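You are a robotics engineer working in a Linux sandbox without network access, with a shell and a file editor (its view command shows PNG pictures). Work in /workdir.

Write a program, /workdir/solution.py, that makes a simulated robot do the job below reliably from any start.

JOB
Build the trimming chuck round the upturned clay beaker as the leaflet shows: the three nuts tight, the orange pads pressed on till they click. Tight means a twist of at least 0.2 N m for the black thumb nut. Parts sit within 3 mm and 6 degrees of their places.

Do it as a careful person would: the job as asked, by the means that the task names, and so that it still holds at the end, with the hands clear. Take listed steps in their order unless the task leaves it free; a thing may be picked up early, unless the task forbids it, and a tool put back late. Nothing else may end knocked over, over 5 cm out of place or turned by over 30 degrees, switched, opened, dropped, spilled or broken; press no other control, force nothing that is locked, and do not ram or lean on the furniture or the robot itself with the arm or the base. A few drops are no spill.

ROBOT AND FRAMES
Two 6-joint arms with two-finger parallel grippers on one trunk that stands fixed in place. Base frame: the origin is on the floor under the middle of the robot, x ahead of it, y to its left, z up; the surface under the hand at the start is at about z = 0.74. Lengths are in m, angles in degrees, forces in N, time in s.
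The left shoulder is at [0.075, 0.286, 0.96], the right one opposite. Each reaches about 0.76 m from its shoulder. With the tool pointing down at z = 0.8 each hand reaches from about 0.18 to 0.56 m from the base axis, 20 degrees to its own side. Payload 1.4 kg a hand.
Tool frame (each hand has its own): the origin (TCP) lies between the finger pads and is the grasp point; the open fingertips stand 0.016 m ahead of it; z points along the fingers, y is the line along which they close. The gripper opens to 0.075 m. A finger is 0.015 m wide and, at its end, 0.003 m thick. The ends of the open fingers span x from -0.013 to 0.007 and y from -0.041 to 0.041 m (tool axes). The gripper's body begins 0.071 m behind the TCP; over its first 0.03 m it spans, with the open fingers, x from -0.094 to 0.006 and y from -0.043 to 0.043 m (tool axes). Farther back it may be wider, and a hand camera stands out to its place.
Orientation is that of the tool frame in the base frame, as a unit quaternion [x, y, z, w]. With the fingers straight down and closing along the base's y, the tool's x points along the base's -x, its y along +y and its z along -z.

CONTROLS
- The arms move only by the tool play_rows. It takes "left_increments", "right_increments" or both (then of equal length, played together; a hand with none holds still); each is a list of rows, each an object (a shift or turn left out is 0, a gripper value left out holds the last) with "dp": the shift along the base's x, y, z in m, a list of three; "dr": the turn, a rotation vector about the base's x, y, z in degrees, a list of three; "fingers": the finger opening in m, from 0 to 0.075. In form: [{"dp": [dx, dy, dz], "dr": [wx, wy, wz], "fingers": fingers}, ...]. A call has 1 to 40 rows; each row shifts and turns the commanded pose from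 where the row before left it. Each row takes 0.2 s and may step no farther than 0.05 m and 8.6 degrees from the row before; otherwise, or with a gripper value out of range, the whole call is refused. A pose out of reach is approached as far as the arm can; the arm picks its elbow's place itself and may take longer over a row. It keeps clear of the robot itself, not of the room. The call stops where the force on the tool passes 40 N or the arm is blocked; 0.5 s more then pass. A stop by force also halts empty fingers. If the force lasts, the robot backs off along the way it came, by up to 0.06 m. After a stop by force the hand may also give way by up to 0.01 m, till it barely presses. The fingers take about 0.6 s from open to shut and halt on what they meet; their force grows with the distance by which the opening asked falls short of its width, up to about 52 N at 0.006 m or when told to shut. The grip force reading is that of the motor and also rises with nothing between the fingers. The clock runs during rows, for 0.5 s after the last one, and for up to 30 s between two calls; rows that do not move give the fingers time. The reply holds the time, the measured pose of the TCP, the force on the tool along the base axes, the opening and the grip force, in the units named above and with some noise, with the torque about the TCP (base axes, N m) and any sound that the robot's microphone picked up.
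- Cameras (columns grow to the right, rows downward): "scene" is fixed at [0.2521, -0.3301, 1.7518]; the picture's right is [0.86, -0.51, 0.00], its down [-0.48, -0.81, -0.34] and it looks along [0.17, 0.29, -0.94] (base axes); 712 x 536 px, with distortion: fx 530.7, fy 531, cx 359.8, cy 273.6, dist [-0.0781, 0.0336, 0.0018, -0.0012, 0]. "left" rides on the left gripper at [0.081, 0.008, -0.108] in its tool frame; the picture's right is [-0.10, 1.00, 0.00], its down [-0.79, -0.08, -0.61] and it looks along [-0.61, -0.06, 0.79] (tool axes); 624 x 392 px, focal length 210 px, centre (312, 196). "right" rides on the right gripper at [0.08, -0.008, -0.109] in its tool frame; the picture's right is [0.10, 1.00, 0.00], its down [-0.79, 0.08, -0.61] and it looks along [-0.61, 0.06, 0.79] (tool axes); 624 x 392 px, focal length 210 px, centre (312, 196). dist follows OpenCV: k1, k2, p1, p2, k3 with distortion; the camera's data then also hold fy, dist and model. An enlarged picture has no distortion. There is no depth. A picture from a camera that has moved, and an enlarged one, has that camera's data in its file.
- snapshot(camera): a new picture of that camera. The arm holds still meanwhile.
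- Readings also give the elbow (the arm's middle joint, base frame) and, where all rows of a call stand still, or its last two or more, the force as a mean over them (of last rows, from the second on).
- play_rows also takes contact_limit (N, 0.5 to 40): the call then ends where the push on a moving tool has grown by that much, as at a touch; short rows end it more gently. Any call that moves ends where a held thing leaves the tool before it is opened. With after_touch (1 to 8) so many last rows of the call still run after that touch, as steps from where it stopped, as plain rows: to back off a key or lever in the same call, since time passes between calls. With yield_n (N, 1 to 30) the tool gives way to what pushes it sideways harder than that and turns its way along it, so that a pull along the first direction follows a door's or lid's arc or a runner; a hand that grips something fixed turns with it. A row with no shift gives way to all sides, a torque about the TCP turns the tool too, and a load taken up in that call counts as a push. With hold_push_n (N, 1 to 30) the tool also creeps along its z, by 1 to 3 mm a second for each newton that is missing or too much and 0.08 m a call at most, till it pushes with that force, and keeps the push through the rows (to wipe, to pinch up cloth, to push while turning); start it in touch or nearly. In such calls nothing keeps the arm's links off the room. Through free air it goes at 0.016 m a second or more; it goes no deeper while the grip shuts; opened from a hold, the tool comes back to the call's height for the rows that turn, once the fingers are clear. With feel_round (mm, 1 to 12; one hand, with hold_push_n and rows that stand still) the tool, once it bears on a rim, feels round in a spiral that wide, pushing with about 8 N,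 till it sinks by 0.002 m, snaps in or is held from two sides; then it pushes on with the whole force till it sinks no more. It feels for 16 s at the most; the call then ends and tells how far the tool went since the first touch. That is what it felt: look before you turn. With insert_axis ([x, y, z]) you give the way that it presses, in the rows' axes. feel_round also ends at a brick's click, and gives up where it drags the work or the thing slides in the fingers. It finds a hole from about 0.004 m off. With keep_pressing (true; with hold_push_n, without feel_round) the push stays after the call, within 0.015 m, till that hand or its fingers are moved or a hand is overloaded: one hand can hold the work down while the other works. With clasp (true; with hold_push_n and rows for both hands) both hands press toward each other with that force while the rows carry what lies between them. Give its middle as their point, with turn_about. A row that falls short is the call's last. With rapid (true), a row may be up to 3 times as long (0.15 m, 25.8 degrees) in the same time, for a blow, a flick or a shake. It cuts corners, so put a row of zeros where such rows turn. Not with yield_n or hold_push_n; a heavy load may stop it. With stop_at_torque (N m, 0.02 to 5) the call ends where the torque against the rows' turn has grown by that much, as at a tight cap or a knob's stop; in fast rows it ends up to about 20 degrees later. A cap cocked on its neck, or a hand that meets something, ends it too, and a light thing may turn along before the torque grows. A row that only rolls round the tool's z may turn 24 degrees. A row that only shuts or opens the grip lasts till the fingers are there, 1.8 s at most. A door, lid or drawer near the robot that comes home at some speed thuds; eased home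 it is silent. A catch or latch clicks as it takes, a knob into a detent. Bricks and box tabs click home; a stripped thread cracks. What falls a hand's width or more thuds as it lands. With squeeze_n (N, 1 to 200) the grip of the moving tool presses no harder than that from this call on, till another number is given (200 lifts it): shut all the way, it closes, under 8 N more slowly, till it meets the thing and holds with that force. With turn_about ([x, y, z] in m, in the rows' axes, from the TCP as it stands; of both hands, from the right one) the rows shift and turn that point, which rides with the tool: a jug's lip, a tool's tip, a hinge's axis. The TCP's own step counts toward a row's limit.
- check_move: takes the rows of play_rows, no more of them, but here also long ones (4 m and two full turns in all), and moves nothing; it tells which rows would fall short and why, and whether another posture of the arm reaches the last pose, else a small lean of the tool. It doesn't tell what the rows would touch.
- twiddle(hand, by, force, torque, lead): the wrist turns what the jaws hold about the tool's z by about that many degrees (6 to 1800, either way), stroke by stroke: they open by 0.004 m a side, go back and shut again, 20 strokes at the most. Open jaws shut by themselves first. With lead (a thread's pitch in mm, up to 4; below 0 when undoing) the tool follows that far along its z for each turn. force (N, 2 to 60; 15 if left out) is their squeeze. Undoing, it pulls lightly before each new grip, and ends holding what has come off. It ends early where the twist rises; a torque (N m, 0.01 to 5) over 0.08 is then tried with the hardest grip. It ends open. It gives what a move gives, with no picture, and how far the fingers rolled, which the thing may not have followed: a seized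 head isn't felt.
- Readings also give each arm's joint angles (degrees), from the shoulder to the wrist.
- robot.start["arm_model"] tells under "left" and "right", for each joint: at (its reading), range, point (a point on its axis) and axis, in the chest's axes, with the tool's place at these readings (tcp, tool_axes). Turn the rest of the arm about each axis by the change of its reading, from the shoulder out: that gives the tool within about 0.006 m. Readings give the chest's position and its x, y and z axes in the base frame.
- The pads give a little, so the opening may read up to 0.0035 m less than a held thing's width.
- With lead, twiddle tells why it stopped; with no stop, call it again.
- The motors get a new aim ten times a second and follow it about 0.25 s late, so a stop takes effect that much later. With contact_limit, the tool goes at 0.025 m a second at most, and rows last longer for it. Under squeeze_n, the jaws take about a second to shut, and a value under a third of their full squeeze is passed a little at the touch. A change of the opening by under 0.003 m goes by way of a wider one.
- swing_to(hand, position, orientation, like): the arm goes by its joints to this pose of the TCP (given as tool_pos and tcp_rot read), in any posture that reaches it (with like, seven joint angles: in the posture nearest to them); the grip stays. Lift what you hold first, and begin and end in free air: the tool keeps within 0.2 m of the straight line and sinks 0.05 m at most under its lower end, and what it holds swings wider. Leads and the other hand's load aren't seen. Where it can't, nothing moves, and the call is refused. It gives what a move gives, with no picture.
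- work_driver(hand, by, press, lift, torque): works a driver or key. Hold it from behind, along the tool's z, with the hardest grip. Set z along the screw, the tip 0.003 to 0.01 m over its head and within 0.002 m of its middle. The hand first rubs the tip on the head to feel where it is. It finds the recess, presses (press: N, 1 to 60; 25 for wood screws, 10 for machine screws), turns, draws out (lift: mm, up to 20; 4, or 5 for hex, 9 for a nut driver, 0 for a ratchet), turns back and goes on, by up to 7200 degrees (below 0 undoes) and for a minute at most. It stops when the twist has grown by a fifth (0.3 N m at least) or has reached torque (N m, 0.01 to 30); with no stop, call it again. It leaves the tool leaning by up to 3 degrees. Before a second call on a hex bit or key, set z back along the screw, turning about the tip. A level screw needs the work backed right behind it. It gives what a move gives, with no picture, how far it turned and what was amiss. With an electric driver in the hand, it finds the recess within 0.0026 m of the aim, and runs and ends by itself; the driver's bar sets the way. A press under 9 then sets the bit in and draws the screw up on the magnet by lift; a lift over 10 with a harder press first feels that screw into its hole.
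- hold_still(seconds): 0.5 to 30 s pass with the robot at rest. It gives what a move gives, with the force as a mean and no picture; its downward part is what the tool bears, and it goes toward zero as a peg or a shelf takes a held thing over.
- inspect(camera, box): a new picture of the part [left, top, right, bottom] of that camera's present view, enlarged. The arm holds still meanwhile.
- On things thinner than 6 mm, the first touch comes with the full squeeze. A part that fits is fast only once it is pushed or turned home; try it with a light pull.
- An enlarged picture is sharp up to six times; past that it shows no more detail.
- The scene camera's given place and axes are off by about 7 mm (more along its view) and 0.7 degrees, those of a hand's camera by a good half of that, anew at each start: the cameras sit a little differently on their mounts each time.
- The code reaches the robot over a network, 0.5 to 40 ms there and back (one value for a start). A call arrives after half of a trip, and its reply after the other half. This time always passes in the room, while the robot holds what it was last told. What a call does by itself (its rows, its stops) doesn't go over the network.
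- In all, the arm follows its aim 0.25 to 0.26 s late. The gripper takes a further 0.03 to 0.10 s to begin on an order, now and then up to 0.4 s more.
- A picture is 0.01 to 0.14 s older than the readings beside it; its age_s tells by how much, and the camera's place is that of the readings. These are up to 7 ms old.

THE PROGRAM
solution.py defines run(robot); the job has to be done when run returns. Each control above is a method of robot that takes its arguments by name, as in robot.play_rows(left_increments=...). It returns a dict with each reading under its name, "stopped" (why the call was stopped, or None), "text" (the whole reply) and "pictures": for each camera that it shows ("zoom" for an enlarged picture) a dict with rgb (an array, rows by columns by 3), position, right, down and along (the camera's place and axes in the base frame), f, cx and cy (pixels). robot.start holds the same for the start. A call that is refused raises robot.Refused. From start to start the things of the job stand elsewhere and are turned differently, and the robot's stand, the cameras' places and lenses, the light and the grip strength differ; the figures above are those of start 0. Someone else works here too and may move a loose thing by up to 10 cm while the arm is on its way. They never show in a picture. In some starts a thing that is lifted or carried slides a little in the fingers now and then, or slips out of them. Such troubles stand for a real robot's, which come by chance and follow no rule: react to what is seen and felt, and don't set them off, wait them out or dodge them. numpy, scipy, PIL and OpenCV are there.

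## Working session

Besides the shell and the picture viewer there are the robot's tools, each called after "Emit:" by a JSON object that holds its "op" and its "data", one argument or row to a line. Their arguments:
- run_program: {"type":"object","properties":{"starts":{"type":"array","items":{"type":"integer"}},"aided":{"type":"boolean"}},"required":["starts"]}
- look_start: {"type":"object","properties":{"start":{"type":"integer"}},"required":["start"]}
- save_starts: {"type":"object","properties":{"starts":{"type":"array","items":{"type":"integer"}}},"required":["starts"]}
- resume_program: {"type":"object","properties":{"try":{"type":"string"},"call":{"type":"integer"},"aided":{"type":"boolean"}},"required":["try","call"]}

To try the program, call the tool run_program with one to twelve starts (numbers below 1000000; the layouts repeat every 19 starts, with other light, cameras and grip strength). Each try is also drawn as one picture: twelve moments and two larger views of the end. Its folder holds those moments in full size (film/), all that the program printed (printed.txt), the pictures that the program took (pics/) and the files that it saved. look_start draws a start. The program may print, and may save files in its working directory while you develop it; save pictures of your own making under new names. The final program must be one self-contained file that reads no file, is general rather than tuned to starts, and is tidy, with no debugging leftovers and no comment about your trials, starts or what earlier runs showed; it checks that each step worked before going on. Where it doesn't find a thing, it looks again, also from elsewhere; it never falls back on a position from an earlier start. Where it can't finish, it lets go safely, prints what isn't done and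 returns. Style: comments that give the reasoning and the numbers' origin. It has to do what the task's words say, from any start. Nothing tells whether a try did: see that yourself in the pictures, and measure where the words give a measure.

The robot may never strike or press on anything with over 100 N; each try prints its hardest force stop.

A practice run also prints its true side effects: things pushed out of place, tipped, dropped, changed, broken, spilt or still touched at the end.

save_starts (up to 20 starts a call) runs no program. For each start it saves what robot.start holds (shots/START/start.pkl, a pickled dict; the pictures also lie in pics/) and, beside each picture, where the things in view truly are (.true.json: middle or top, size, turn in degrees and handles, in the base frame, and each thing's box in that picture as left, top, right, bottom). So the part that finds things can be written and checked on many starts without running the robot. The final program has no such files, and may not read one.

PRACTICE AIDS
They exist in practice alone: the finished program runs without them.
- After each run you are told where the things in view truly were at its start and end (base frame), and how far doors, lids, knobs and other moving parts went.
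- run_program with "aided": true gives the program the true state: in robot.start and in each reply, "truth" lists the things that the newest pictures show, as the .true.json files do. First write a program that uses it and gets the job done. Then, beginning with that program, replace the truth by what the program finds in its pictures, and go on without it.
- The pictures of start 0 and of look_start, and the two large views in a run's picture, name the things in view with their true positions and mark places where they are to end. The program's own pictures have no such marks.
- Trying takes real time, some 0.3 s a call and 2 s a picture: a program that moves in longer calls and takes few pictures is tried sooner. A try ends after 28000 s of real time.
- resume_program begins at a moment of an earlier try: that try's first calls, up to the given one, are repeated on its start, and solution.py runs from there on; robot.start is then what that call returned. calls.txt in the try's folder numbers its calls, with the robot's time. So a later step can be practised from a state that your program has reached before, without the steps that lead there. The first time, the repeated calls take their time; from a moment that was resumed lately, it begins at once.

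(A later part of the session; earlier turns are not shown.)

```bash
cd /workdir; cat src/50_room.py src/60_eyes.py
```

```text
# ---------------------------------------------------------------- keeping clear of things

class Relief:
    """Heights of all that stands on the table, swollen sideways by a series of margins."""

    CELL = 2 * MM
    CORNER = np.array([-0.3, -0.9])     # the map covers what the two arms can reach
    CELLS = (650, 950)
    LAYERS = 14

    def __init__(self, ground, things):
        height = ground.copy()
        for thing in things:
            points = carry(thing.pose, part_skin(thing.kind, 1.5 * MM))
            np.maximum.at(height.ravel(), self.cells(points), points[:, 2])
        layers = [height]
        for i in range(1, self.LAYERS):     # crosses and squares in turn add up to an octagon
            shape = cv2.MORPH_CROSS if i % 2 else cv2.MORPH_RECT
            layers.append(cv2.dilate(layers[-1], cv2.getStructuringElement(shape, (3, 3))))
        self.layers = np.stack(layers).reshape(self.LAYERS, -1)

    @classmethod
    def cells(cls, points):
        index = ((points[..., :2] - cls.CORNER) / cls.CELL + 0.5).astype(int)
        return np.ravel_multi_index(np.moveaxis(index, -1, 0), cls.CELLS, mode="clip")

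    @classmethod
    def places(cls):
        return np.moveaxis(np.indices(cls.CELLS), 0, -1) * cls.CELL + cls.CORNER

    @classmethod
    def bare(cls, arms):
        """The table, and the beam that carries the arms with the berth the controller gives it."""
        x, y = np.moveaxis(cls.places() - np.mean([arm.error[:2] for arm in arms], 0), -1, 0)
        return np.where((x < 0.16) & (np.abs(y) < 0.447), 0.9, TABLE).astype(np.float32)

    def clearance(self, points):
        """Sideways room (m) of each set of points; below zero where they touch something."""
        cells, heights = self.cells(points), points[..., 2]
        sets, close = np.nonzero(self.layers[-1, cells] > heights)
        free = (self.layers[:, cells[sets, close]] <= heights[sets, close]).sum(0)
        layers = np.full(len(points), self.LAYERS)
        np.minimum.at(layers, sets, free)
        return (layers - 1) * self.CELL


def outline(arm, poses, opening=None, load=None):
    """Points on the hand, wrist, forearm and a held load, for each tool pose.

    They are lowered by what a tilt of two degrees can do, so that the margin under the
    gripper's body is wider than that under the fingertips.
    """
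    poses = np.asarray(poses)
    local = arm.skin(opening)
    if load is not None:
        local = np.r_[local, load]
    points = local @ poses[:, :3, :3].transpose(0, 2, 1) + poses[:, None, :3, 3]
    points[..., 2] -= 0.5 * MM + 0.035 * norm(local)
    across = arm.linkage.solve(poses)[2][:, 1, None] * 0.04     # half the width of the links
    spine = spread_along(arm.linkage.limb(poses)[:, 1:], 9) - 0.045 * UP
    return np.concatenate([points, spine, spine + across, spine - across], 1)


def spread_along(corners, count):
    """Points along each line that joins the corners, count to a piece."""
    shares = np.linspace(0, 1, count)[:, None]
    points = corners[:, :-1, None] * (1 - shares) + corners[:, 1:, None] * shares
    return points.reshape(len(corners), -1, 3)


def beads(arm, poses):
    """Centres of balls, some 5 cm in radius, that together hold the arm at each pose."""
    poses = np.asarray(poses)
    hand = np.r_[corners((-70, -10), (-25, 25), [-75]), [(-10, 0, -15), (-44, 0, -120), (70, 0, -120)]] * MM
    return np.concatenate([spread_along(arm.linkage.limb(poses), 6),
                           hand @ poses[:, :3, :3].transpose(0, 2, 1) + poses[:, None, :3, 3]], 1)


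def berth(arm, poses, other, other_poses=()):
    """Room (m) between the arm at each pose and the other, where that is and is about to be."""
    theirs = beads(other, [other.pose, *other_poses]).reshape(-1, 3)
    between_them = beads(arm, poses)[:, :, None] - theirs
    return norm(between_them).min((1, 2)) - 0.10


def pulled_in(arm, poses, spare=8 * MM):
    """The poses drawn toward the arm's base as far as needed to leave it some spare reach."""
    poses = np.array(poses)
    for _ in range(4):
        short = np.maximum(spare - arm.linkage.solve(arm.roughly_as_read(poses))[3], 0)
        poses[:, :2, 3] -= unit(poses[:, :2, 3] - arm.linkage.base[:2]) * short[:, None]
    return poses


def sweep(arm, start, end, step):
    """Poses from start to end, swinging round the arm's base as the joints would."""
    def polar(pose):
        bearing, radius = arm.bearing(pose[:3, 3])
        azimuth = azimuth_of(pose)
        lean = rot(-UP * azimuth) @ pose[:3, :3]
        return np.array([bearing, radius, pose[2, 3], bearing + wrap(azimuth - bearing)]), lean

    (first, lean), (last, final_lean) = polar(start), polar(end)
    change, turn = last - first, rotvec(final_lean @ lean.T)
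    length = norm(change[:3] * [max(first[1], last[1]), 1, 1])
    count = int(max(length / step, np.hypot(change[3], norm(turn)) / (7.5 * DEG))) + 1
    poses = []
    for share in np.arange(1, count + 1) / count:
        bearing, radius, height, azimuth = first + share * change
        position = arm.linkage.base + [radius * np.cos(bearing), radius * np.sin(bearing), height]
        poses.append(frame(position, rot(UP * azimuth) @ rot(turn * share) @ lean))
    return poses


def climb(arm, pose, clearance):
    """Poses that lead upward from a pose, swerving or leaning only where reach or room run out."""
    def ease(poses):
        return np.minimum(arm.room(poses), 8 * MM), np.minimum(clearance(poses), 12 * MM)

    moves = np.array(list(itertools.product((-1, 0, 1), (-1, 0, 1), (0, 1), (-1, 0, 1))))
    worth = (3 * moves[:, 2] - 0.5 * norm(moves[:, [0, 1, 3]])) * MM - ~moves.any(1)
    (room,), (clear,) = ease([pose])
    for _ in range(40):
        options = [raised(pose, 15 * MM)]
        rooms, clears = ease(options)
        best = 0
        if rooms[0] < room or clears[0] < clear:
            options = [nudged(pose, np.r_[move[:3] * [7, 7, 12] * MM, pose[:3, 1] * move[3] * 3 * DEG])
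                       for move in moves]
            rooms, clears = ease(options)
            allowed = (rooms >= min(room, 2 * MM)) & (clears >= min(clear, 4 * MM))
            best = np.where(allowed, worth + rooms + clears, -2).argmax()
        pose, room, clear = options[best], rooms[best], clears[best]
        yield pose


def route(arm, start, goal, relief, opening=None):
    """The lowest way up, across and down that keeps well clear of things, or None."""
    load = None if arm.held is None else carry(arm.grip, part_skin(arm.held.kind, 5 * MM))
    pace = 0.04 if load is None else 0.03

    def clearance(poses, under=0.0):
        return relief.clearance(outline(arm, poses, opening, load) - under * UP)

    legs = [start], [goal]
    climbs = [climb(arm, leg[0], clearance) for leg in legs]
    for height in np.arange(min(start[2, 3], goal[2, 3]), 1.1, 15 * MM):
        for leg, onward in zip(legs, climbs):
            while leg[-1][2, 3] < height - 5 * MM and (pose := next(onward, None)) is not None:
                leg.append(pose)
        tops = [leg[-1] for leg in legs]
        across = pulled_in(arm, sweep(arm, *tops, pace / 3))
        # The arm trails its command and cuts corners, hence 15 mm under it and beside it.
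        if clearance([tops[0], *across], 15 * MM).min() >= 15 * MM and arm.room(across).min() >= 2 * MM:
            return [*legs[0][1:], *pulled_in(arm, sweep(arm, *tops, pace)), *legs[1][::-1]]
    return None


PITCHES = np.arange(-39, 67, 3) * DEG
TURN_STEP = 5 * DEG
AZIMUTHS = np.arange(72) * TURN_STEP


@functools.lru_cache(None)
def grip_table(kind, depth):
    """Tool poses on a part at the origin, for each pitch and azimuth."""
    return np.array([[grip_pose(kind, np.eye(4), azimuth, pitch, depth) for azimuth in AZIMUTHS]
                     for pitch in PITCHES])


def awkwardness(arm, poses, relief, openings, rise=25 * MM, slack=0.0, view=True):
    """How awkward each tool pose is, to be reached from that far above (inf: impossible).

    A lean, a turned wrist, a stretched arm, a narrow gap and a blocked view each cost precision.
    """
    turn = wrap(azimuth_of(poses) - arm.bearing(poses[..., :3, 3])[0])
    pitch = np.arctan2(-poses[..., 2, 0], -poses[..., 2, 2])
    costs = np.abs(pitch - 12 * DEG) / (30 * DEG) + (turn / (70 * DEG)) ** 2
    possible = arm.linkage.room(poses) > -25 * MM
    near = poses[possible]
    if len(near):
        above = near.copy()
        above[:, 2, 3] += rise
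        room = np.minimum(arm.room(near), arm.room(above))
        extra = np.where(room < 2 * MM + slack, np.inf, 3 * np.exp(-np.abs(room) / (10 * MM)))
        reached = np.isfinite(extra)
        if reached.any():
            clear = np.min([relief.clearance(outline(arm, near[reached], o)) for o in openings], 0)
            extra[reached] += np.where(clear < MM + slack, np.inf, 6 * np.exp(-clear / (5 * MM)))
            sight = np.linspace(arm.mount[:3, 3], PAD_MIDDLE, 20)[:-3]
            sight = sight @ near[:, :3, :3].transpose(0, 2, 1) + near[:, None, :3, 3]
            extra += view * (relief.clearance(sight) < 8 * MM)
        costs[possible] += extra
    costs[~possible] = np.inf
    return costs


def grip_costs(arm, kind, place, relief, spare=7 * MM, lean=None, depth=PLAIN, **options):
    """The awkwardness of holding a part that stands (or leans) at place, for each pitch and azimuth."""
    openings = open_for(kind, spare), open_for(kind, 0)
    return awkwardness(arm, frame(place, lean) @ grip_table(kind, depth), relief, openings, **options)


class Carry:
    """The best way to take a part from one place to another, for each turn it may be given.

    The pitch must be the same at both ends for the part to stay upright. Costs are
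    tables by arm, pitch and azimuth; a round part may be turned by any amount.
    """

    def __init__(self, kind, here, there):
        turns = np.arange(len(AZIMUTHS))
        self.total = np.stack([here + np.roll(there, -turn, -1) for turn in turns])
        costs = self.total.min((1, 2, 3))
        self.turns = turns if kind == "slider" else np.full_like(turns, costs.argmin())
        self.costs = costs[self.turns]

    def choice(self, turn, arms):
        """The arm, the pitch, and the azimuths at the two ends."""
        turn = self.turns[turn]
        arm, pitch, azimuth = np.unravel_index(self.total[turn].argmin(), self.total.shape[1:])
        return arms[arm], PITCHES[pitch], AZIMUTHS[azimuth], AZIMUTHS[azimuth] + AZIMUTHS[turn]


def chained(first, second):
    """Costs of two carries in a row by total turn, and the first one's share of that turn."""
    table = np.stack([cost + np.roll(second, turn) for turn, cost in enumerate(first)])
    return table.min(0), table.argmin(0)


# ---------------------------------------------------------------- looking

STANDING = doubt((4, 4, 0.2), (0.1, 0.1, 4))        # a loose part as the scene camera places it
FRESH_GRIP = doubt(2, 3)
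FOUND = 0.4     # share of a part's visible edges that a picture must bear out
GONE = 0.25     # and the share that bare table or a shadow may feign
RESTLESS = doubt(0.2, 0.3)      # what a held part may do between two looks


class Eyes:
    """The three cameras, and joint fits of the hands and the parts to their pictures."""

    def __init__(self, robot, arms, things):
        self.robot, self.arms, self.things = robot, arms, things
        self.lenses = {name: robot.start["pictures"][name] for name in ("scene", "left", "right")}
        # The stated error of the scene camera, which is larger along its view.
        self.scene = Picture(self.lenses["scene"]).given
        self.scene_spread = doubt((8, 8, 14), 0.8)
        self.mirages = []   # parts that were not to be had where they had been seen

    def camera(self, arm):
        return self.scene if arm is None else arm.pose @ arm.mount

    def enlarge(self, name, box, scale=1):
        data = self.robot.inspect(camera=name, box=[int(round(v)) for v in box])["pictures"]["zoom"]
        rgb = cv2.resize(data["rgb"], None, fx=scale, fy=scale)
        return Picture({**data, "rgb": rgb, **{key: data[key] * scale for key in ("f", "cx", "cy")}})

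    def shoot(self, arm, centre, radius):
        """A picture, by a hand's camera or else the scene's, of a ball that big round centre."""
        name = arm.side if arm else "scene"
        lens = self.lenses[name]
        size = np.array(lens["rgb"].shape[1::-1])
        local = carry(inverse(self.camera(arm)), centre)
        local[2] = max(local[2], 0.02)
        flat = local[:2] / local[2]
        k1, k2 = lens.get("dist", (0, 0))[:2]
        middle = flat * (1 + k1 * (flat @ flat) + k2 * (flat @ flat) ** 2) * lens["f"]
        # Enlarging past six times shows no more.
        half = size / 2 * np.clip(2 * radius / local[2] * lens["f"] / size[1], 1 / 6, 1)
        middle = np.clip(middle + [lens["cx"], lens["cy"]], half, size - half)
        picture = self.enlarge(name, [*(middle - half), *(middle + half)])
        picture.arm = arm
        if arm:
            arm.note(picture.given @ inverse(arm.given_mount))
        return picture

    def calibrate(self, arm):
        """Find where the camera truly sits on its hand, from the outline of the open fingers."""
        arm.set_fingers(WIDE_OPEN)
        picture = self.enlarge(arm.side, [225, 140, 399, 250])
        arm.mount = arm.given_mount = inverse(arm.reading) @ picture.given
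        fits = []
        for depth in np.arange(-9, 10, 3) * MM:     # a wrong scale would match one finger only
            camera = Unknown(arm.given_mount, doubt(4, 0.2))
            camera.local = shifted(camera.guess, camera.guess[:3, 2] * depth)
            fits.append(Sighting(picture, camera, finger_outline(), Unknown(np.eye(4))))
            align(fits[-1:])
            adjust(fits[-1:], (8, 5, 3, 1.5, 1))
        best = max(fits, key=lambda fit: fit.share)
        arm.mount = best.camera.local
        return best.share > 0.8

    def blockers(self, picture, camera, poses, tools):
        """What may hide things in a picture, each as (owner, solids, pose, margin)."""
        found = [(thing, thing.shape.solids, unknown, 0.3 * MM) for thing, unknown in poses.items()]
        for arm in self.arms:
            if arm is picture.arm:
                found.append((arm, arm.solids()[:9], tools[arm], 1 * MM))
            else:
                found.append((arm, arm.solids(), tools[arm], 2.5 * MM))
                joints = arm.linkage.limb(arm.pose)
                links = [Convex(np.concatenate([corners(*[(-0.045, 0.045)] * 3) + end for end in ends]))
                         for ends in zip(joints, joints[1:])]
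                found.append((arm, links, Unknown(np.eye(4)), 0.0))
        return found

    def sightings(self, picture, camera, poses, tools, shown):
        """A sighting of each of the shown things that lies within the picture."""
        eye = camera.pose[:3, 3]

        def cone(solids, unknown):
            points = carry(unknown.pose, [solid.middle for solid in solids])
            middle = points.mean(0)
            reach = (norm(points - middle) + [solid.reach for solid in solids]).max() + 0.02
            return unit(middle - eye), np.arcsin(min(reach / norm(middle - eye), 1))

        def overlap(a, b):
            return np.arccos(np.clip(a[0] @ b[0], -1, 1)) < a[1] + b[1]

        middle, corner = unit(picture.rays(camera.pose, [picture.size / 2, (0, 0)]))
        view = middle, 1.3 * np.arccos(middle @ corner)
        blockers = [(b, cone(b[1], b[2])) for b in self.blockers(picture, camera, poses, tools)]
        found = {}
        for thing in shown:
            own = cone(thing.shape.solids, poses[thing])
            if overlap(own, view):
                near = [b for b, other in blockers
                        if b[0] is not thing and (b[0] in self.arms or overlap(own, other))]
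                found[thing] = Sighting(picture, camera, thing.shape, poses[thing],
                                        lambda near=near: [(s, u.pose, g) for _, s, u, g in near])
        return found

    def study(self, pictures, wanted, learn=True):
        """Fit the hands and the things to pictures just taken.

        Returns the share of each wanted thing's visible edges that was found (None if too
        few are visible). Only what was found is learnt from.
        """
        tools = {arm: Unknown(arm.pose, arm.spread) for arm in self.arms}
        scene = Unknown(self.scene, self.scene_spread)
        poses = {thing: Unknown(thing.pose, thing.spread) for thing in self.things}
        for arm in self.arms:
            if arm.held:
                poses[arm.held] = Unknown(arm.grip, arm.grip_spread + RESTLESS, tools[arm])
        shown = [*wanted, *(t for t in self.things if t not in wanted and t.fitted)]
        cameras = {arm: Unknown(arm.mount, None, tools[arm]) for arm in self.arms} | {None: scene}
        seen = [self.sightings(p, cameras[p.arm], poses, tools, shown) for p in pictures]
        every = [sighting for group in seen for sighting in group.values()]
        if not every:
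            return dict.fromkeys(wanted)
        align([s for group in seen for thing, s in group.items() if thing in wanted] or every)
        adjust(every)
        shares = {}
        for thing in shown:
            own = [group[thing] for group in seen if thing in group]
            count = sum(s.count for s in own)
            shares[thing] = sum(s.matched for s in own) / count if count >= 12 else None
        self.last = seen, shares  # DEV
        if not learn or any(shares[thing] is not None and shares[thing] < FOUND for thing in wanted):
            return {thing: shares[thing] for thing in wanted}
        for arm in self.arms:
            if tools[arm].spread is not tools[arm].doubt:
                arm.learn(tools[arm])
        self.scene, self.scene_spread = scene.local, scene.spread + doubt(0.1, 0.01)
        for thing in shown:
            unknown = poses[thing]
            if unknown.doubt is not None and (shares[thing] or 0) >= FOUND:
                thing.pose = unknown.pose
                holder = next((arm for arm in self.arms if arm.held is thing), None)
                if holder:
                    holder.grip, holder.grip_spread = unknown.local, unknown.spread
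                else:
                    # Half of the old doubt is kept, as one look shares its errors with the next.
                    thing.spread = (unknown.spread + thing.spread) / 2
        return {thing: shares[thing] for thing in wanted}
```

```bash
cd /workdir; cat src/65_survey.py
```

```text
# ---------------------------------------------------------------- surveying the table

# What the kit holds, large things first, so that each is struck from the view before smaller
# ones are sought.
KIT = {"plate": 1, "rack": 1, "rod": 3, "beaker": 1, "cone": 1, "slider": 3, "pad": 3,
       "spinner": 1, "nut": 3, "pin": 1}

# Colours as logarithms of their ratio to the table's, which cancels light and colour cast:
# ranges of brightness, of red over green and of green over blue. Steel has no colour of its own.
ANY, GREY = (-9, 9), (-0.16, 0.16)
TINTS = {
    "table": ((-0.8, 0.17), GREY, GREY), "plate": ((0.1, 9), GREY, GREY),
    "cone": ((0.1, 9), GREY, GREY), "nut": ((-9, -0.27), (-0.25, 0.25), (-0.3, 0.3)),
    "slider": (ANY, (-9, -0.15), (-9, -0.1)), "pad": (ANY, (0.45, 9), (0.1, 9)),
    "beaker": ((-9, 0), (0.35, 9), (0.2, 9)), "spinner": (ANY, (0.03, 0.5), (0.3, 9)),
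    "rack": (ANY, (0.15, 0.75), (0.3, 9)), "steel": (ANY, (-0.3, 0.3), (-0.3, 0.3)),
}
# The turns worth trying, in degrees: up to the thing's symmetry, in steps its fit can bridge.
YAWS = {"plate": range(0, 120, 3), "rack": range(0, 180, 4), "slider": range(0, 360, 12)}
SURE = 0.65         # a fit this good is taken without looking further
TALLEST = 0.2       # things that are not of the kit are taken to be no higher than this


def attitudes(kind, fallen=False):
    """The poses worth trying for a part that rests with its middle over the origin."""
    pose, yaws = np.eye(4), YAWS.get(kind, [0])
    if fallen:
        radius, slope = FALLEN[kind]
        pose, yaws = frame(UP * radius * MM, rot([0, (90 - slope) * DEG, 0])), range(0, 360, 10)
    pose = shifted(pose, -carry(pose, SHAPES[kind].middle) * [1, 1, 0])
    return [upright(0, 0, 0, yaw * DEG) @ pose for yaw in yaws]


def box_mean(grid, width):
    cells = 2 * round(width / Relief.CELL / 2) + 1
    return cv2.blur(grid.astype(np.float32), (cells, cells))


class Overview:
    """All that one camera (a hand's, or else the scene's) sees of the table."""

    def __init__(self, eyes, arm=None):
        self.eyes, self.arm = eyes, arm
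        self.name = arm.side if arm else "scene"
        self.size = np.array(eyes.lenses[self.name]["rgb"].shape[1::-1])
        # Doubled, a pixel is about a millimetre of table for either kind of camera.
        self.picture = eyes.enlarge(self.name, [0, 0, *self.size], scale=2)
        self.places = Relief.places()
        self.reachable = np.min([a.bearing(self.places)[1] for a in eyes.arms], 0) < 0.85
        self.reachable &= Relief.bare(eyes.arms) < TABLE + MM
        self.struck = np.zeros(self.picture.size[::-1], bool)
        self.measure_tints()
        for thing in eyes.things:
            self.strike(thing)

    def sample(self, image, heights):
        """The image as it falls on the map's cells at those heights; zero outside the view."""
        points = np.dstack([self.places, np.broadcast_to(heights, Relief.CELLS)])
        pixels = self.picture.project(self.eyes.camera(self.arm), points)[0]
        return cv2.remap(image.astype(np.float32), pixels.astype(np.float32), None, cv2.INTER_NEAREST)

    def measure_tints(self):
        """Most of what the arms can reach is table; its colour is followed across the picture."""
        logs = np.log(cv2.GaussianBlur(self.picture.rgb, (0, 0), 1).astype(np.float32) + 8)
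        self.tints = logs @ np.array([[1 / 3, 1, 0], [1 / 3, -1, 1], [1 / 3, 0, -1]], np.float32)
        x, y = np.moveaxis(self.places, -1, 0)
        middle = self.sample(self.tints, TABLE)[(x > 0.2) & (x < 0.65) & (np.abs(y) < 0.5)]
        self.tints -= np.median(middle[middle[:, 0] > np.log(9)], axis=0)
        plain = (np.abs(self.tints) < [0.2, 0.1, 0.1]).all(-1, keepdims=True)
        sums = np.dstack([self.tints * plain, plain]).astype(np.float32)
        sums = cv2.blur(cv2.blur(sums, (201, 201)), (201, 201))
        self.tints -= sums[..., :3] / (sums[..., 3:] + 0.1)

    def coloured(self, kind):
        low, high = np.array(TINTS[kind], np.float32).T
        return cv2.inRange(self.tints, low, high) > 0

    def edgy(self):
        """Where nine enlarged pictures show sharp edges: all that gives thin steel away."""
        edgy = np.zeros_like(self.struck)
        for corner in itertools.product((0, 0.3, 0.6), repeat=2):
            tile = self.eyes.enlarge(self.name, [*self.size * corner, *self.size * np.add(corner, 0.4)])
            scale = self.picture.f / tile.f
            warp = np.c_[scale * np.eye(2), self.picture.centre - scale * tile.centre]
            edges = np.pad(norm(tile.grain)[8:-8, 8:-8], 8)
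            edgy |= cv2.warpAffine(edges, warp, self.picture.size) > 0.6
        return edgy

    def silhouette(self, kind, pose, margin=0.0):
        """The pixels that a part would cover, and those within a margin of it."""
        covered = np.zeros_like(self.struck, np.uint8)
        for solid in SHAPES[kind].solids:
            pixels, depth = self.picture.project(self.eyes.camera(self.arm), carry(pose, solid.points))
            if depth.min() > 0.05:
                hull = cv2.convexHull(pixels.round().astype(np.int32))
                cv2.fillConvexPoly(covered, hull, 1)
                cv2.polylines(covered, [hull], True, 1, int(2 * margin * self.picture.f / depth.min()) + 1)
        return covered > 0

    def strike(self, thing):
        """Mark the pixels that a known thing accounts for."""
        self.struck |= self.silhouette(thing.kind, thing.pose, 4 * MM)

    def likeness(self, kind, pose):
        """How well a pose suits the colours: the kind's own within it, the table's around it."""
        within, rim, beyond = (self.silhouette(kind, pose, margin * MM) for margin in (0, 4, 9))
        own = self.coloured(kind if kind in TINTS else "steel")
        if not within.any():
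            return 0.0
        if kind != "plate" and carry(pose, part_skin(kind, 5 * MM))[:, 2].min() > TABLE + 3 * MM:
            # On a support it is seen against that, mirrors that if steel, and may be half hidden.
            return min(own[within].mean() / 0.4, 1) if kind in TINTS else 1.0
        plain = (self.coloured("table") | self.struck)[beyond & ~rim]
        return min((own & ~self.struck)[within].mean() / 0.75, 1) * min(plain.mean() / 0.9, 1) ** 2

    def spots(self, kind, height, size):
        """Places (at that height) of patches of a kind's colour and size on the open table."""
        def around(grid):
            near, far = span + 16 * MM, span + 50 * MM
            return (box_mean(grid, far) * far ** 2 - box_mean(grid, near) * near ** 2) / (far ** 2 - near ** 2)

        span = size.max()
        own = self.sample((self.coloured(kind) if kind in TINTS else self.edgy) & ~self.struck, height)
        plain = around(self.sample(self.coloured("table") | self.struck, height))
        patch = (box_mean(box_mean(own, span), span / 2) - around(own)) * span / size.min()
        peaks = (patch > 0.2) & (patch == ndimage.maximum_filter(patch, int(span / Relief.CELL) + 3))
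        score = np.where(peaks & (plain > 0.35) & self.reachable, patch * plain ** 2, 0)
        spots = []
        while score.max() > 0 and len(spots) < 2 * KIT[kind] + 8:
            place = self.places.reshape(-1, 2)[score.argmax()]
            spots.append(np.r_[place, height])
            score[norm(self.places - place) < span / 2] = 0
        return spots

    def examine(self, kind, poses, slack):
        """Try poses of a part, each up to slack off, on a close-up; the best and how well it fits."""
        shape = SHAPES[kind]
        middle = carry(poses[0], shape.middle)
        picture = self.eyes.shoot(self.arm, middle, shape.reach + slack)
        camera = Unknown(self.eyes.camera(self.arm))
        blockers = [(t.shape.solids, t.pose, 0.3 * MM) for t in self.eyes.things
                    if norm(t.middle - middle) < t.shape.reach + shape.reach + 0.03]
        pixel, depth = picture.project(camera.pose, middle)
        trials = []
        for pose in poses:
            trial = Sighting(picture, camera, shape, Unknown(pose), lambda: blockers)
            shift, score = best_shift(trial, int(slack * picture.f / depth))
            pose = shifted(pose, picture.ground(camera.pose, pixel + shift, middle[2]) - middle)
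            trial.thing = Unknown(pose, STANDING)
            trials.append((score, trial))
        fits = []
        for _, trial in sorted(trials, key=lambda pair: -pair[0])[:3]:
            if trial.count >= 8:
                adjust([trial], (4, 2, 1))
                pose, edges = trial.thing.pose, trial.share * min(best_shift(trial, 1)[1] / 0.5, 1)
                fits.append((edges * self.likeness(kind, pose), pose))
        return max(fits, key=lambda fit: fit[0], default=(0, None))

    def trials(self, kind, hints, disturbed):
        """Close-up fits of a kind at each place where one may be, the likeliest first.

        Rods are found in the rack, and all else standing on the table, unless disturbed since.
        """
        shape = SHAPES[kind]
        slack = 12 * MM + 0.1 * np.ptp(shape.bounds, axis=0)[:2].max()
        for poses in hints:
            yield self.examine(kind, poses, slack)
        for rack in [thing for thing in self.eyes.things if (kind, thing.kind) == ("rod", "rack")]:
            yield from (self.examine(kind, [rack.pose @ hole], 4 * MM) for hole in RACK_HOLES)
        searches = [attitudes(kind)] if disturbed or kind != "rod" else []
        if disturbed and kind in FALLEN:
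            searches.append(attitudes(kind, fallen=True))
        level = PLATE_FACE if kind == "plate" else TABLE
        for poses in searches:
            size = np.ptp(carry(poses[0], np.array(shape.bounds)), axis=0)[:2]
            for spot in self.spots(kind, level + carry(poses[0], shape.middle)[2], size):
                quality, pose = self.examine(kind, [shifted(p, [*spot[:2], level]) for p in poses], slack)
                if quality > FOUND and norm(carry(pose, shape.middle) - spot) > slack / 2:
                    quality, pose = self.examine(kind, [pose], slack)   # it may lie farther off still
                yield quality, pose

    def find(self, kind, least, hints, disturbed=False):
        """Add to the known things what is missing of a kind and fits at least that well.

        Fits that fall short of that are added to the hints, for other views to try.
        """
        def same(a, b):
            return norm((a.middle - b.middle)[:2]) < (25 if a.fallen or b.fallen else 12) * MM

        known = [thing for thing in self.eyes.things if thing.kind == kind]
        missing, fits = KIT[kind] - len(known), []
        for count, (quality, pose) in enumerate(self.trials(kind, list(hints), disturbed) if missing else ()):
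            thing = Thing(kind, pose, STANDING)
            if quality > FOUND and not any(same(thing, other) for other in known):
                quality *= 0.75 ** sum(m.kind == kind and same(thing, m) for m in self.eyes.mirages)
                if kind == "pin" or thing.fallen:   # a plain bit of steel fits many things
                    quality *= 0.82
                fits = [fit for fit in fits if not same(thing, fit[1]) or fit[0] > quality]
                if not any(same(thing, fit[1]) for fit in fits):
                    fits.append((quality, thing))
            tried = count + 1 >= len(hints) + len(RACK_HOLES) * (kind == "rod")
            if tried and sum(quality > SURE for quality, _ in fits) >= missing:
                break
        fits.sort(key=lambda fit: -fit[0])
        self.log = [(round(q, 2), t.middle[:2].round(3), t.fallen, q > least) for q, t in fits]  # DEV
        for quality, thing in fits[:missing]:
            if quality > least:
                self.eyes.things.append(thing)
                self.strike(thing)
            elif all(apart(thing.pose, poses[0]) > 8 * MM for poses in hints):
                hints.append([thing.pose])

    def clutter(self):
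        """How high unknown things can be in each cell, going by where the table shows.

        A thing that stands in a cell hides the table behind every point of its height.
        """
        # A black thing's lit top is no darker than a shadow, but lies close to its dark parts.
        known = ndimage.binary_dilation(self.struck, iterations=6)
        black = ndimage.binary_opening((self.tints[..., 0] < -0.9) & ~known, iterations=3)
        dim = ndimage.binary_dilation(black, iterations=25) & (self.tints[..., 0] < -0.25)
        covered = (dim | ~self.coloured("table")) & ~known
        covered = cv2.morphologyEx(covered.astype(np.uint8), cv2.MORPH_OPEN, np.ones((5, 5)))
        # Small grey islands are drawings on a leaflet rather than table.
        _, patches, stats, _ = cv2.connectedComponentsWithStats(1 - covered)
        free = (covered == 0) & (stats[patches, cv2.CC_STAT_AREA] > 150 ** 2)
        possible = np.ones(Relief.CELLS, bool)
        heights = np.full(Relief.CELLS, TABLE, np.float32)
        for height in np.arange(0, TALLEST, 10 * MM) + TABLE:
            possible &= self.sample(free, height) == 0
            heights[possible] = height + 10 * MM
        return heights
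```

```bash
cd /workdir; sed -n 1,300p src/70_moves.py
```

```text
# ---------------------------------------------------------------- handling

REGRIP = 1.5    # what setting a part down on the way counts as, against awkwardness
SHALLOW = 0.15  # and what each millimetre of a shallower grip does

RAKE_GAP = 6 * MM   # room between a rake and the part as it comes down

# One carry: the azimuths at which the part is taken and placed, and the pose it goes to.
Move = collections.namedtuple("Move", "cost thing arm pitch taken placed depth goal")


class Hands:
    """Both arms and the cameras at work on the things of one table."""

    def __init__(self, robot):
        self.robot = robot
        self.arms = [Arm(robot, "left"), Arm(robot, "right")]
        self.things = []
        self.eyes = Eyes(robot, self.arms, self.things)
        self.ground = np.full(Relief.CELLS, TABLE + TALLEST, np.float32)
        self.plate = self.bench = None
        self.ghosts = []    # parts as they will stand in the finished chuck
        self.dropped = []   # parts as they were when they slipped out
        self.last_move = None
        self.shunned = np.zeros((len(self.arms), len(PITCHES), len(AZIMUTHS)))

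    def other(self, arm):
        return self.arms[1 - self.arms.index(arm)]

    def loose(self, kind):
        return [thing for thing in self.things if thing.kind == kind and not thing.fitted]

    def relief(self, *without, extra=()):
        absent = [*without, *(arm.held for arm in self.arms)]
        return Relief(self.ground, [*extra, *(thing for thing in self.things if thing not in absent)])

    def look(self, wanted, centre, radius, *arms):
        """Fit things to close-ups by these arms' cameras (None: the scene's).

        Tells whether the first thing was found and none of the others is plainly missing.
        """
        shares = self.eyes.study([self.eyes.shoot(arm, centre, radius) for arm in arms], wanted)
        return shares[wanted[0]] is not None and all(s is None or s >= FOUND for s in shares.values())

    def find_again(self, thing, margin, *arms):
        """Look at one part, held or not, where it is believed to be."""
        holder = next((arm for arm in self.arms if arm.held is thing), None)
        middle = carry(holder.pose @ holder.grip if holder else thing.pose, thing.shape.middle)
        if not self.look([thing], middle, thing.shape.reach + margin, *arms):
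            raise self.astray(thing, "is not where it should be")

    def astray(self, thing, how):
        """The trouble of a part that is not to be had; what looked like it is trusted less from now on."""
        self.eyes.mirages.append(Thing(thing.kind, thing.pose))
        return Trouble(f"the {thing.kind} {how}")

    # ------------------------------------------------------------ getting about

    def aloft(self, arm, bearing=None, pitch=10 * DEG):
        """A pose high and near the arm's base; without a bearing, well to its own side."""
        if bearing is None:
            bearing = 85 * DEG if arm.side == "left" else -85 * DEG
        place = arm.linkage.base + [0.26 * np.cos(bearing), 0.26 * np.sin(bearing), 1.0]
        return frame(place, tool_axes(bearing, pitch))

    def make_room(self, arm, way):
        """Send the other arm aside if it stands in this one's way."""
        other = self.other(arm)
        if berth(arm, way, other).min() < min(0.035, berth(arm, [arm.pose], other)[0] - MM):
            self.travel(other, self.aloft(other, 40 * DEG if other.side == "left" else -40 * DEG))

    def travel(self, arm, goal, opening=None):
        """Go to a pose by a clear way."""
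        relief = self.relief()
        width = arm.opening if opening is None else max(opening, arm.opening)
        way = route(arm, arm.pose, goal, relief, width)
        if way is None:
            middle = self.aloft(arm, arm.bearing(arm.pose[:3, 3])[0])
            legs = [route(arm, *ends, relief, width) for ends in ((arm.pose, middle), (middle, goal))]
            if None in legs:
                raise Trouble(f"the {arm.side} arm finds no clear way")
            way = legs[0] + legs[1]
        self.make_room(arm, way)
        arm.follow(way, opening)

    def take_post(self, worker, centre, lowest):
        """Bring the idle hand's camera to where it sees the work across the worker's own view.

        Returns the idle arm, or None (the scene camera) if it has no such place.
        """
        arm = self.other(worker)
        own_view = unit((centre - self.eyes.camera(worker)[:3, 3]) * [1, 1, 0])
        poses = [arm.pose]
        for way, rise, distance, aside in itertools.product(
                np.arange(0, 360, 12) * DEG, np.array([22, 35, 50]) * DEG, (0.23, 0.3, 0.4, 0.5),
                np.array([-30, 0, 30]) * DEG):
            eye = centre + distance * rot(UP * way) @ [-np.cos(rise), 0, np.sin(rise)]
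            # 22 degrees off the tool's axis the view passes well beyond the fingertips.
            axes = tool_axes(way + aside, 68 * DEG - rise)
            poses.append(frame(eye - axes @ arm.mount[:3, 3], axes))
        relief, poses = self.relief(), np.array(poses)
        for allowed in (lambda: arm.linkage.room(poses) > 25 * MM,
                        lambda: berth(arm, poses, worker, [lowest]) > 0.05,
                        lambda: relief.clearance(outline(arm, poses, WIDE_OPEN) - 0.02 * UP) > 0.02):
            poses = poses[allowed()]
            if not len(poses):
                return None
        cameras = poses @ arm.mount
        sight = centre - cameras[:, :3, 3]
        moves = norm(poses[:, :3, 3] - arm.pose[:3, 3])
        costs = (1.5 * (unit(sight * [1, 1, 0]) @ own_view) ** 2 + norm(sight) / 0.3
                 + 0.4 * (moves > MM) + 0.3 * moves + 6 * (1 - (unit(sight) * cameras[:, :3, 2]).sum(1)))
        blockers = [(worker.solids(), worker.pose, 3 * MM)]
        blockers += [(t.shape.solids, t.pose, -0.3 * MM) for t in self.things
                     if t is not worker.held and norm(t.place - centre) < 0.25]
        points = centre + corners((-0.012, 0, 0.012), (-0.012, 0, 0.012), (0, 0.006))

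        def cost_with_view(i):
            own = [(arm.solids(WIDE_OPEN)[:9], poses[i], 3 * MM)]
            return costs[i] + 4 * hidden(points, cameras[i, :3, 3], blockers + own).mean()

        for i in sorted(np.argsort(costs)[:60], key=cost_with_view)[:6]:
            if moves[i] < MM:
                return arm
            way = route(arm, arm.pose, poses[i], relief, WIDE_OPEN)
            if way and berth(arm, way, worker).min() > min(0.02, berth(arm, [arm.pose], worker)[0] - MM):
                arm.follow(way, WIDE_OPEN)
                return arm
        return None

    # ------------------------------------------------------------ taking stock

    def face(self, arm, aside):
        """Hold a hand aloft, looking that far to its own side of the plate (None: out of the way)."""
        if aside is None:
            return self.travel(arm, self.aloft(arm), WIDE_OPEN)
        ahead = np.clip(arm.bearing(self.plate.place)[0], -1, 1) if self.plate else 0.0
        bearing = ahead + (aside if arm.side == "left" else -aside)
        self.travel(arm, self.aloft(arm, bearing, 30 * DEG), WIDE_OPEN)

    def anchor(self):
        """Find the plate; as first seen it fixes the frame that cameras and arms are fitted into."""
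        for aside, least in ((None, 0.55), (0.0, 0.55), (40 * DEG, FOUND), (None, FOUND)):
            for arm in self.arms:
                self.face(arm, aside)
            Overview(self.eyes).find("plate", least, [])
            if self.things:
                self.plate = self.things[0]
                self.plate.spread, self.plate.fitted = None, True
                self.look([self.plate], self.plate.place, 0.13, None)
                return
        raise Trouble("the plate is nowhere to be seen")

    def survey(self):
        """Find every loose part afresh, and how high other things may stand.

        The scene camera looks with the arms aside and with them ahead, as each hides some of
        the table. The hands' cameras add views from the side. Doubtful fits are taken last.
        """
        for arm in self.arms:
            self.face(arm, None)
        hints = {kind: [[thing.pose] for thing in self.loose(kind)] for kind in KIT}
        for thing in self.dropped:
            hints[thing.kind] += self.landings(thing)
        self.things[:] = [thing for thing in self.things if thing.fitted]
        self.ground = np.full_like(self.ground, TABLE + TALLEST)
        hulls, disturbed = [], self.bench is not None

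        def take_in(arm, least):
            view = Overview(self.eyes, arm)
            if disturbed:   # what has been moved, or has rolled, is still near the rest
                view.reachable &= self.on_table(view.places, 0.2)
            for kind in KIT:
                view.find(kind, least, hints[kind], disturbed)
            hulls.append(view.clutter())

        take_in(None, SURE)
        for arm in self.arms:
            self.face(arm, 0.0)
        take_in(None, SURE)
        registered = [arm for arm in self.arms if self.register(arm)]
        for arm in registered:
            take_in(arm, SURE)
            self.face(arm, 40 * DEG)
            take_in(arm, SURE)
        for least, aside in itertools.product((0.55, FOUND), (20 * DEG, -20 * DEG, None)):
            for arm in self.arms:
                if len(self.things) < sum(KIT.values()):
                    self.face(arm, aside)
                    take_in(arm if arm in registered and aside else None, least)
        self.ground = np.maximum(np.min(hulls, 0), Relief.bare(self.arms))
        if self.bench is None:  # between the parts as they were laid out there is surely table
            self.bench = ConvexHull([thing.place[:2] for thing in self.things], qhull_options="QJ")

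    def landings(self, thing):
        """Poses to try for a dropped part apart from the open table: in its seat, on the plate or rack."""
        hints = [[ghost.pose] for ghost in self.ghosts
                 if ghost.kind == thing.kind and apart(ghost.pose, thing.pose) < 0.03]
        tops = Relief(np.zeros_like(self.ground), [self.plate, *self.loose("rack")]).layers[0]
        for place in thing.middle + corners((-0.022, 0, 0.022), (-0.022, 0, 0.022), [0]):
            place[2] = tops[Relief.cells(place)]
            for fallen in (False, True)[:1 + (thing.kind in FALLEN)] if place[2] > TABLE else ():
                hints.append([shifted(pose, place) for pose in attitudes(thing.kind, fallen)])
        return hints

    def check_table(self):
        """Notice if a loose part has been moved, before an arm can run into it."""
        eye = self.eyes.scene[:3, 3]
        limbs = np.concatenate([beads(arm, [arm.pose])[0] for arm in self.arms]) - eye
        for thing in self.things:
            in_view = norm(np.cross(limbs, unit(thing.middle - eye))).min() > 0.07 + thing.shape.reach
            if in_view and not thing.fitted and thing.kind != "rod":
                picture = self.eyes.shoot(None, thing.middle, thing.shape.reach + 10 * MM)
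                share = self.eyes.study([picture], [thing], learn=False)[thing]
                if share is not None and share < GONE and thing.watched:
                    raise Trouble(f"the {thing.kind} has been moved")
                thing.watched |= (share or 0) > SURE

    def register(self, arm):
        """Tie an arm to the plate; its camera is first tied to its fingers."""
        for rise in (0, 20 * MM, 40 * MM):
            if rise:
                arm.glide(raised(arm.pose, 20 * MM))
            arm.calibrated = arm.calibrated or self.eyes.calibrate(arm)
            if arm.calibrated and self.look([self.plate], self.plate.place, 0.14, arm, None):
                return True
        return False

    # ------------------------------------------------------------ picking up and setting down

    def costs(self, kind, place, relief, **options):
        """The awkwardness of holding a part at a place, by arm, pitch and azimuth."""
        return np.array([grip_costs(arm, kind, place, relief, **options) for arm in self.arms]) + self.shunned

    def shun(self, move):
        """Make grips like those of a move that went wrong less attractive, so the next try differs."""
        for azimuth in {move.taken, move.placed} - {None}:
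            unlike = np.hypot((PITCHES[:, None] - move.pitch) / (15 * DEG), wrap(AZIMUTHS - azimuth) / (35 * DEG))
            self.shunned[self.arms.index(move.arm)] += 0.5 * np.exp(-unlike ** 2)

    def costs_at(self, kind, goal, relief, onward=(), **options):
        """The same for letting go of it at a goal, and at that goal's shifts onward."""
        lean = goal[:3, :3] @ rot(-UP * heading(goal))
        return np.max([self.costs(kind, goal[:3, 3] + shift, relief, spare=RELEASE, lean=lean, **options)
                       for shift in (0, *onward)], 0)

    def spare_spots(self, thing, relief, count=8):
        """Empty places on the table, the handiest for the two arms first."""
        height = relief.layers[0].reshape(relief.CELLS)
        room = ndimage.distance_transform_edt(height < TABLE + MM)[::5, ::5] * relief.CELL
        places = relief.places()[::5, ::5]
        radius = thing.shape.reach if thing.fallen else np.abs(np.array(thing.shape.bounds)[:, :2]).max()
        distances = np.array([arm.bearing(places)[1] for arm in self.arms])
        costs = (np.abs(distances - 0.38).max(0) + 0.3 * norm(places - self.plate.place[:2])
                 - np.minimum(room, radius + 0.05))
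        costs[(room < radius + 0.022) | (distances.min(0) > 0.55) | ~self.on_table(places)] = np.inf
        spots = []
        while len(spots) < count and np.isfinite(costs.min()):
            spots.append(np.r_[places.reshape(-1, 2)[costs.argmin()], TABLE])
            costs[norm(places - spots[-1][:2]) < 0.05] = np.inf
        return spots

    def stands(self, thing, relief):
        """Where a part can be stood aside: a rod in an empty hole of the rack, others on the table."""
        if thing.kind != "rod":
            return self.spare_spots(thing, relief)
        holes = [rack.pose @ hole for rack in self.loose("rack") for hole in RACK_HOLES]
        rods = [rod for rod in self.loose("rod") if rod is not thing]
        return [hole[:3, 3] for hole in holes if all(apart(hole, rod.pose) > 0.02 for rod in rods)]

    def on_table(self, places, margin=0.04):
        sides = self.bench.equations
        return (places[..., :2] @ sides[:, :2].T + sides[:, 2]).max(-1) < margin

    def plan(self, thing, goal, rise, onward=()):
        """The next move toward a goal that is entered from that far above.

        Where no one grip suits both ends, the part goes by way of a spare spot, where
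        it can change hands and pitch and be turned.
        """
        kind, relief = thing.kind, self.relief(thing)
        if thing.fallen:
            return self.plan_fallen(thing, goal, rise, relief)
        turn = round(wrap(heading(goal) - heading(thing.pose)) / TURN_STEP) % len(AZIMUTHS)
        moves = []
        for depth in [PLAIN, *SHALLOW_GRIPS.get(kind, ())]:
            here = self.costs(kind, thing.place, relief, depth=depth)
            there = self.costs_at(kind, goal, relief, onward, rise=rise, depth=depth) + SHALLOW * sum(depth)
            direct = Carry(kind, here, there)
            moves.append(Move(direct.costs[turn], thing, *direct.choice(turn, self.arms), depth, goal))
            regrip = REGRIP * (4 if kind == "rod" else 1)     # a rod has to be threaded into the rack
            if moves[-1].cost <= here.min() + there.min() + regrip:
                continue
            for place in self.stands(thing, relief):
                spot = self.costs(kind, place, relief, slack=3 * MM, depth=depth)
                first, rest = Carry(kind, here, spot), Carry(kind, spot, there).costs
                rest = np.minimum(rest, chained(Carry(kind, spot, spot).costs, rest)[0] + REGRIP)
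                total, share = (table[turn] for table in chained(first.costs, rest))
```

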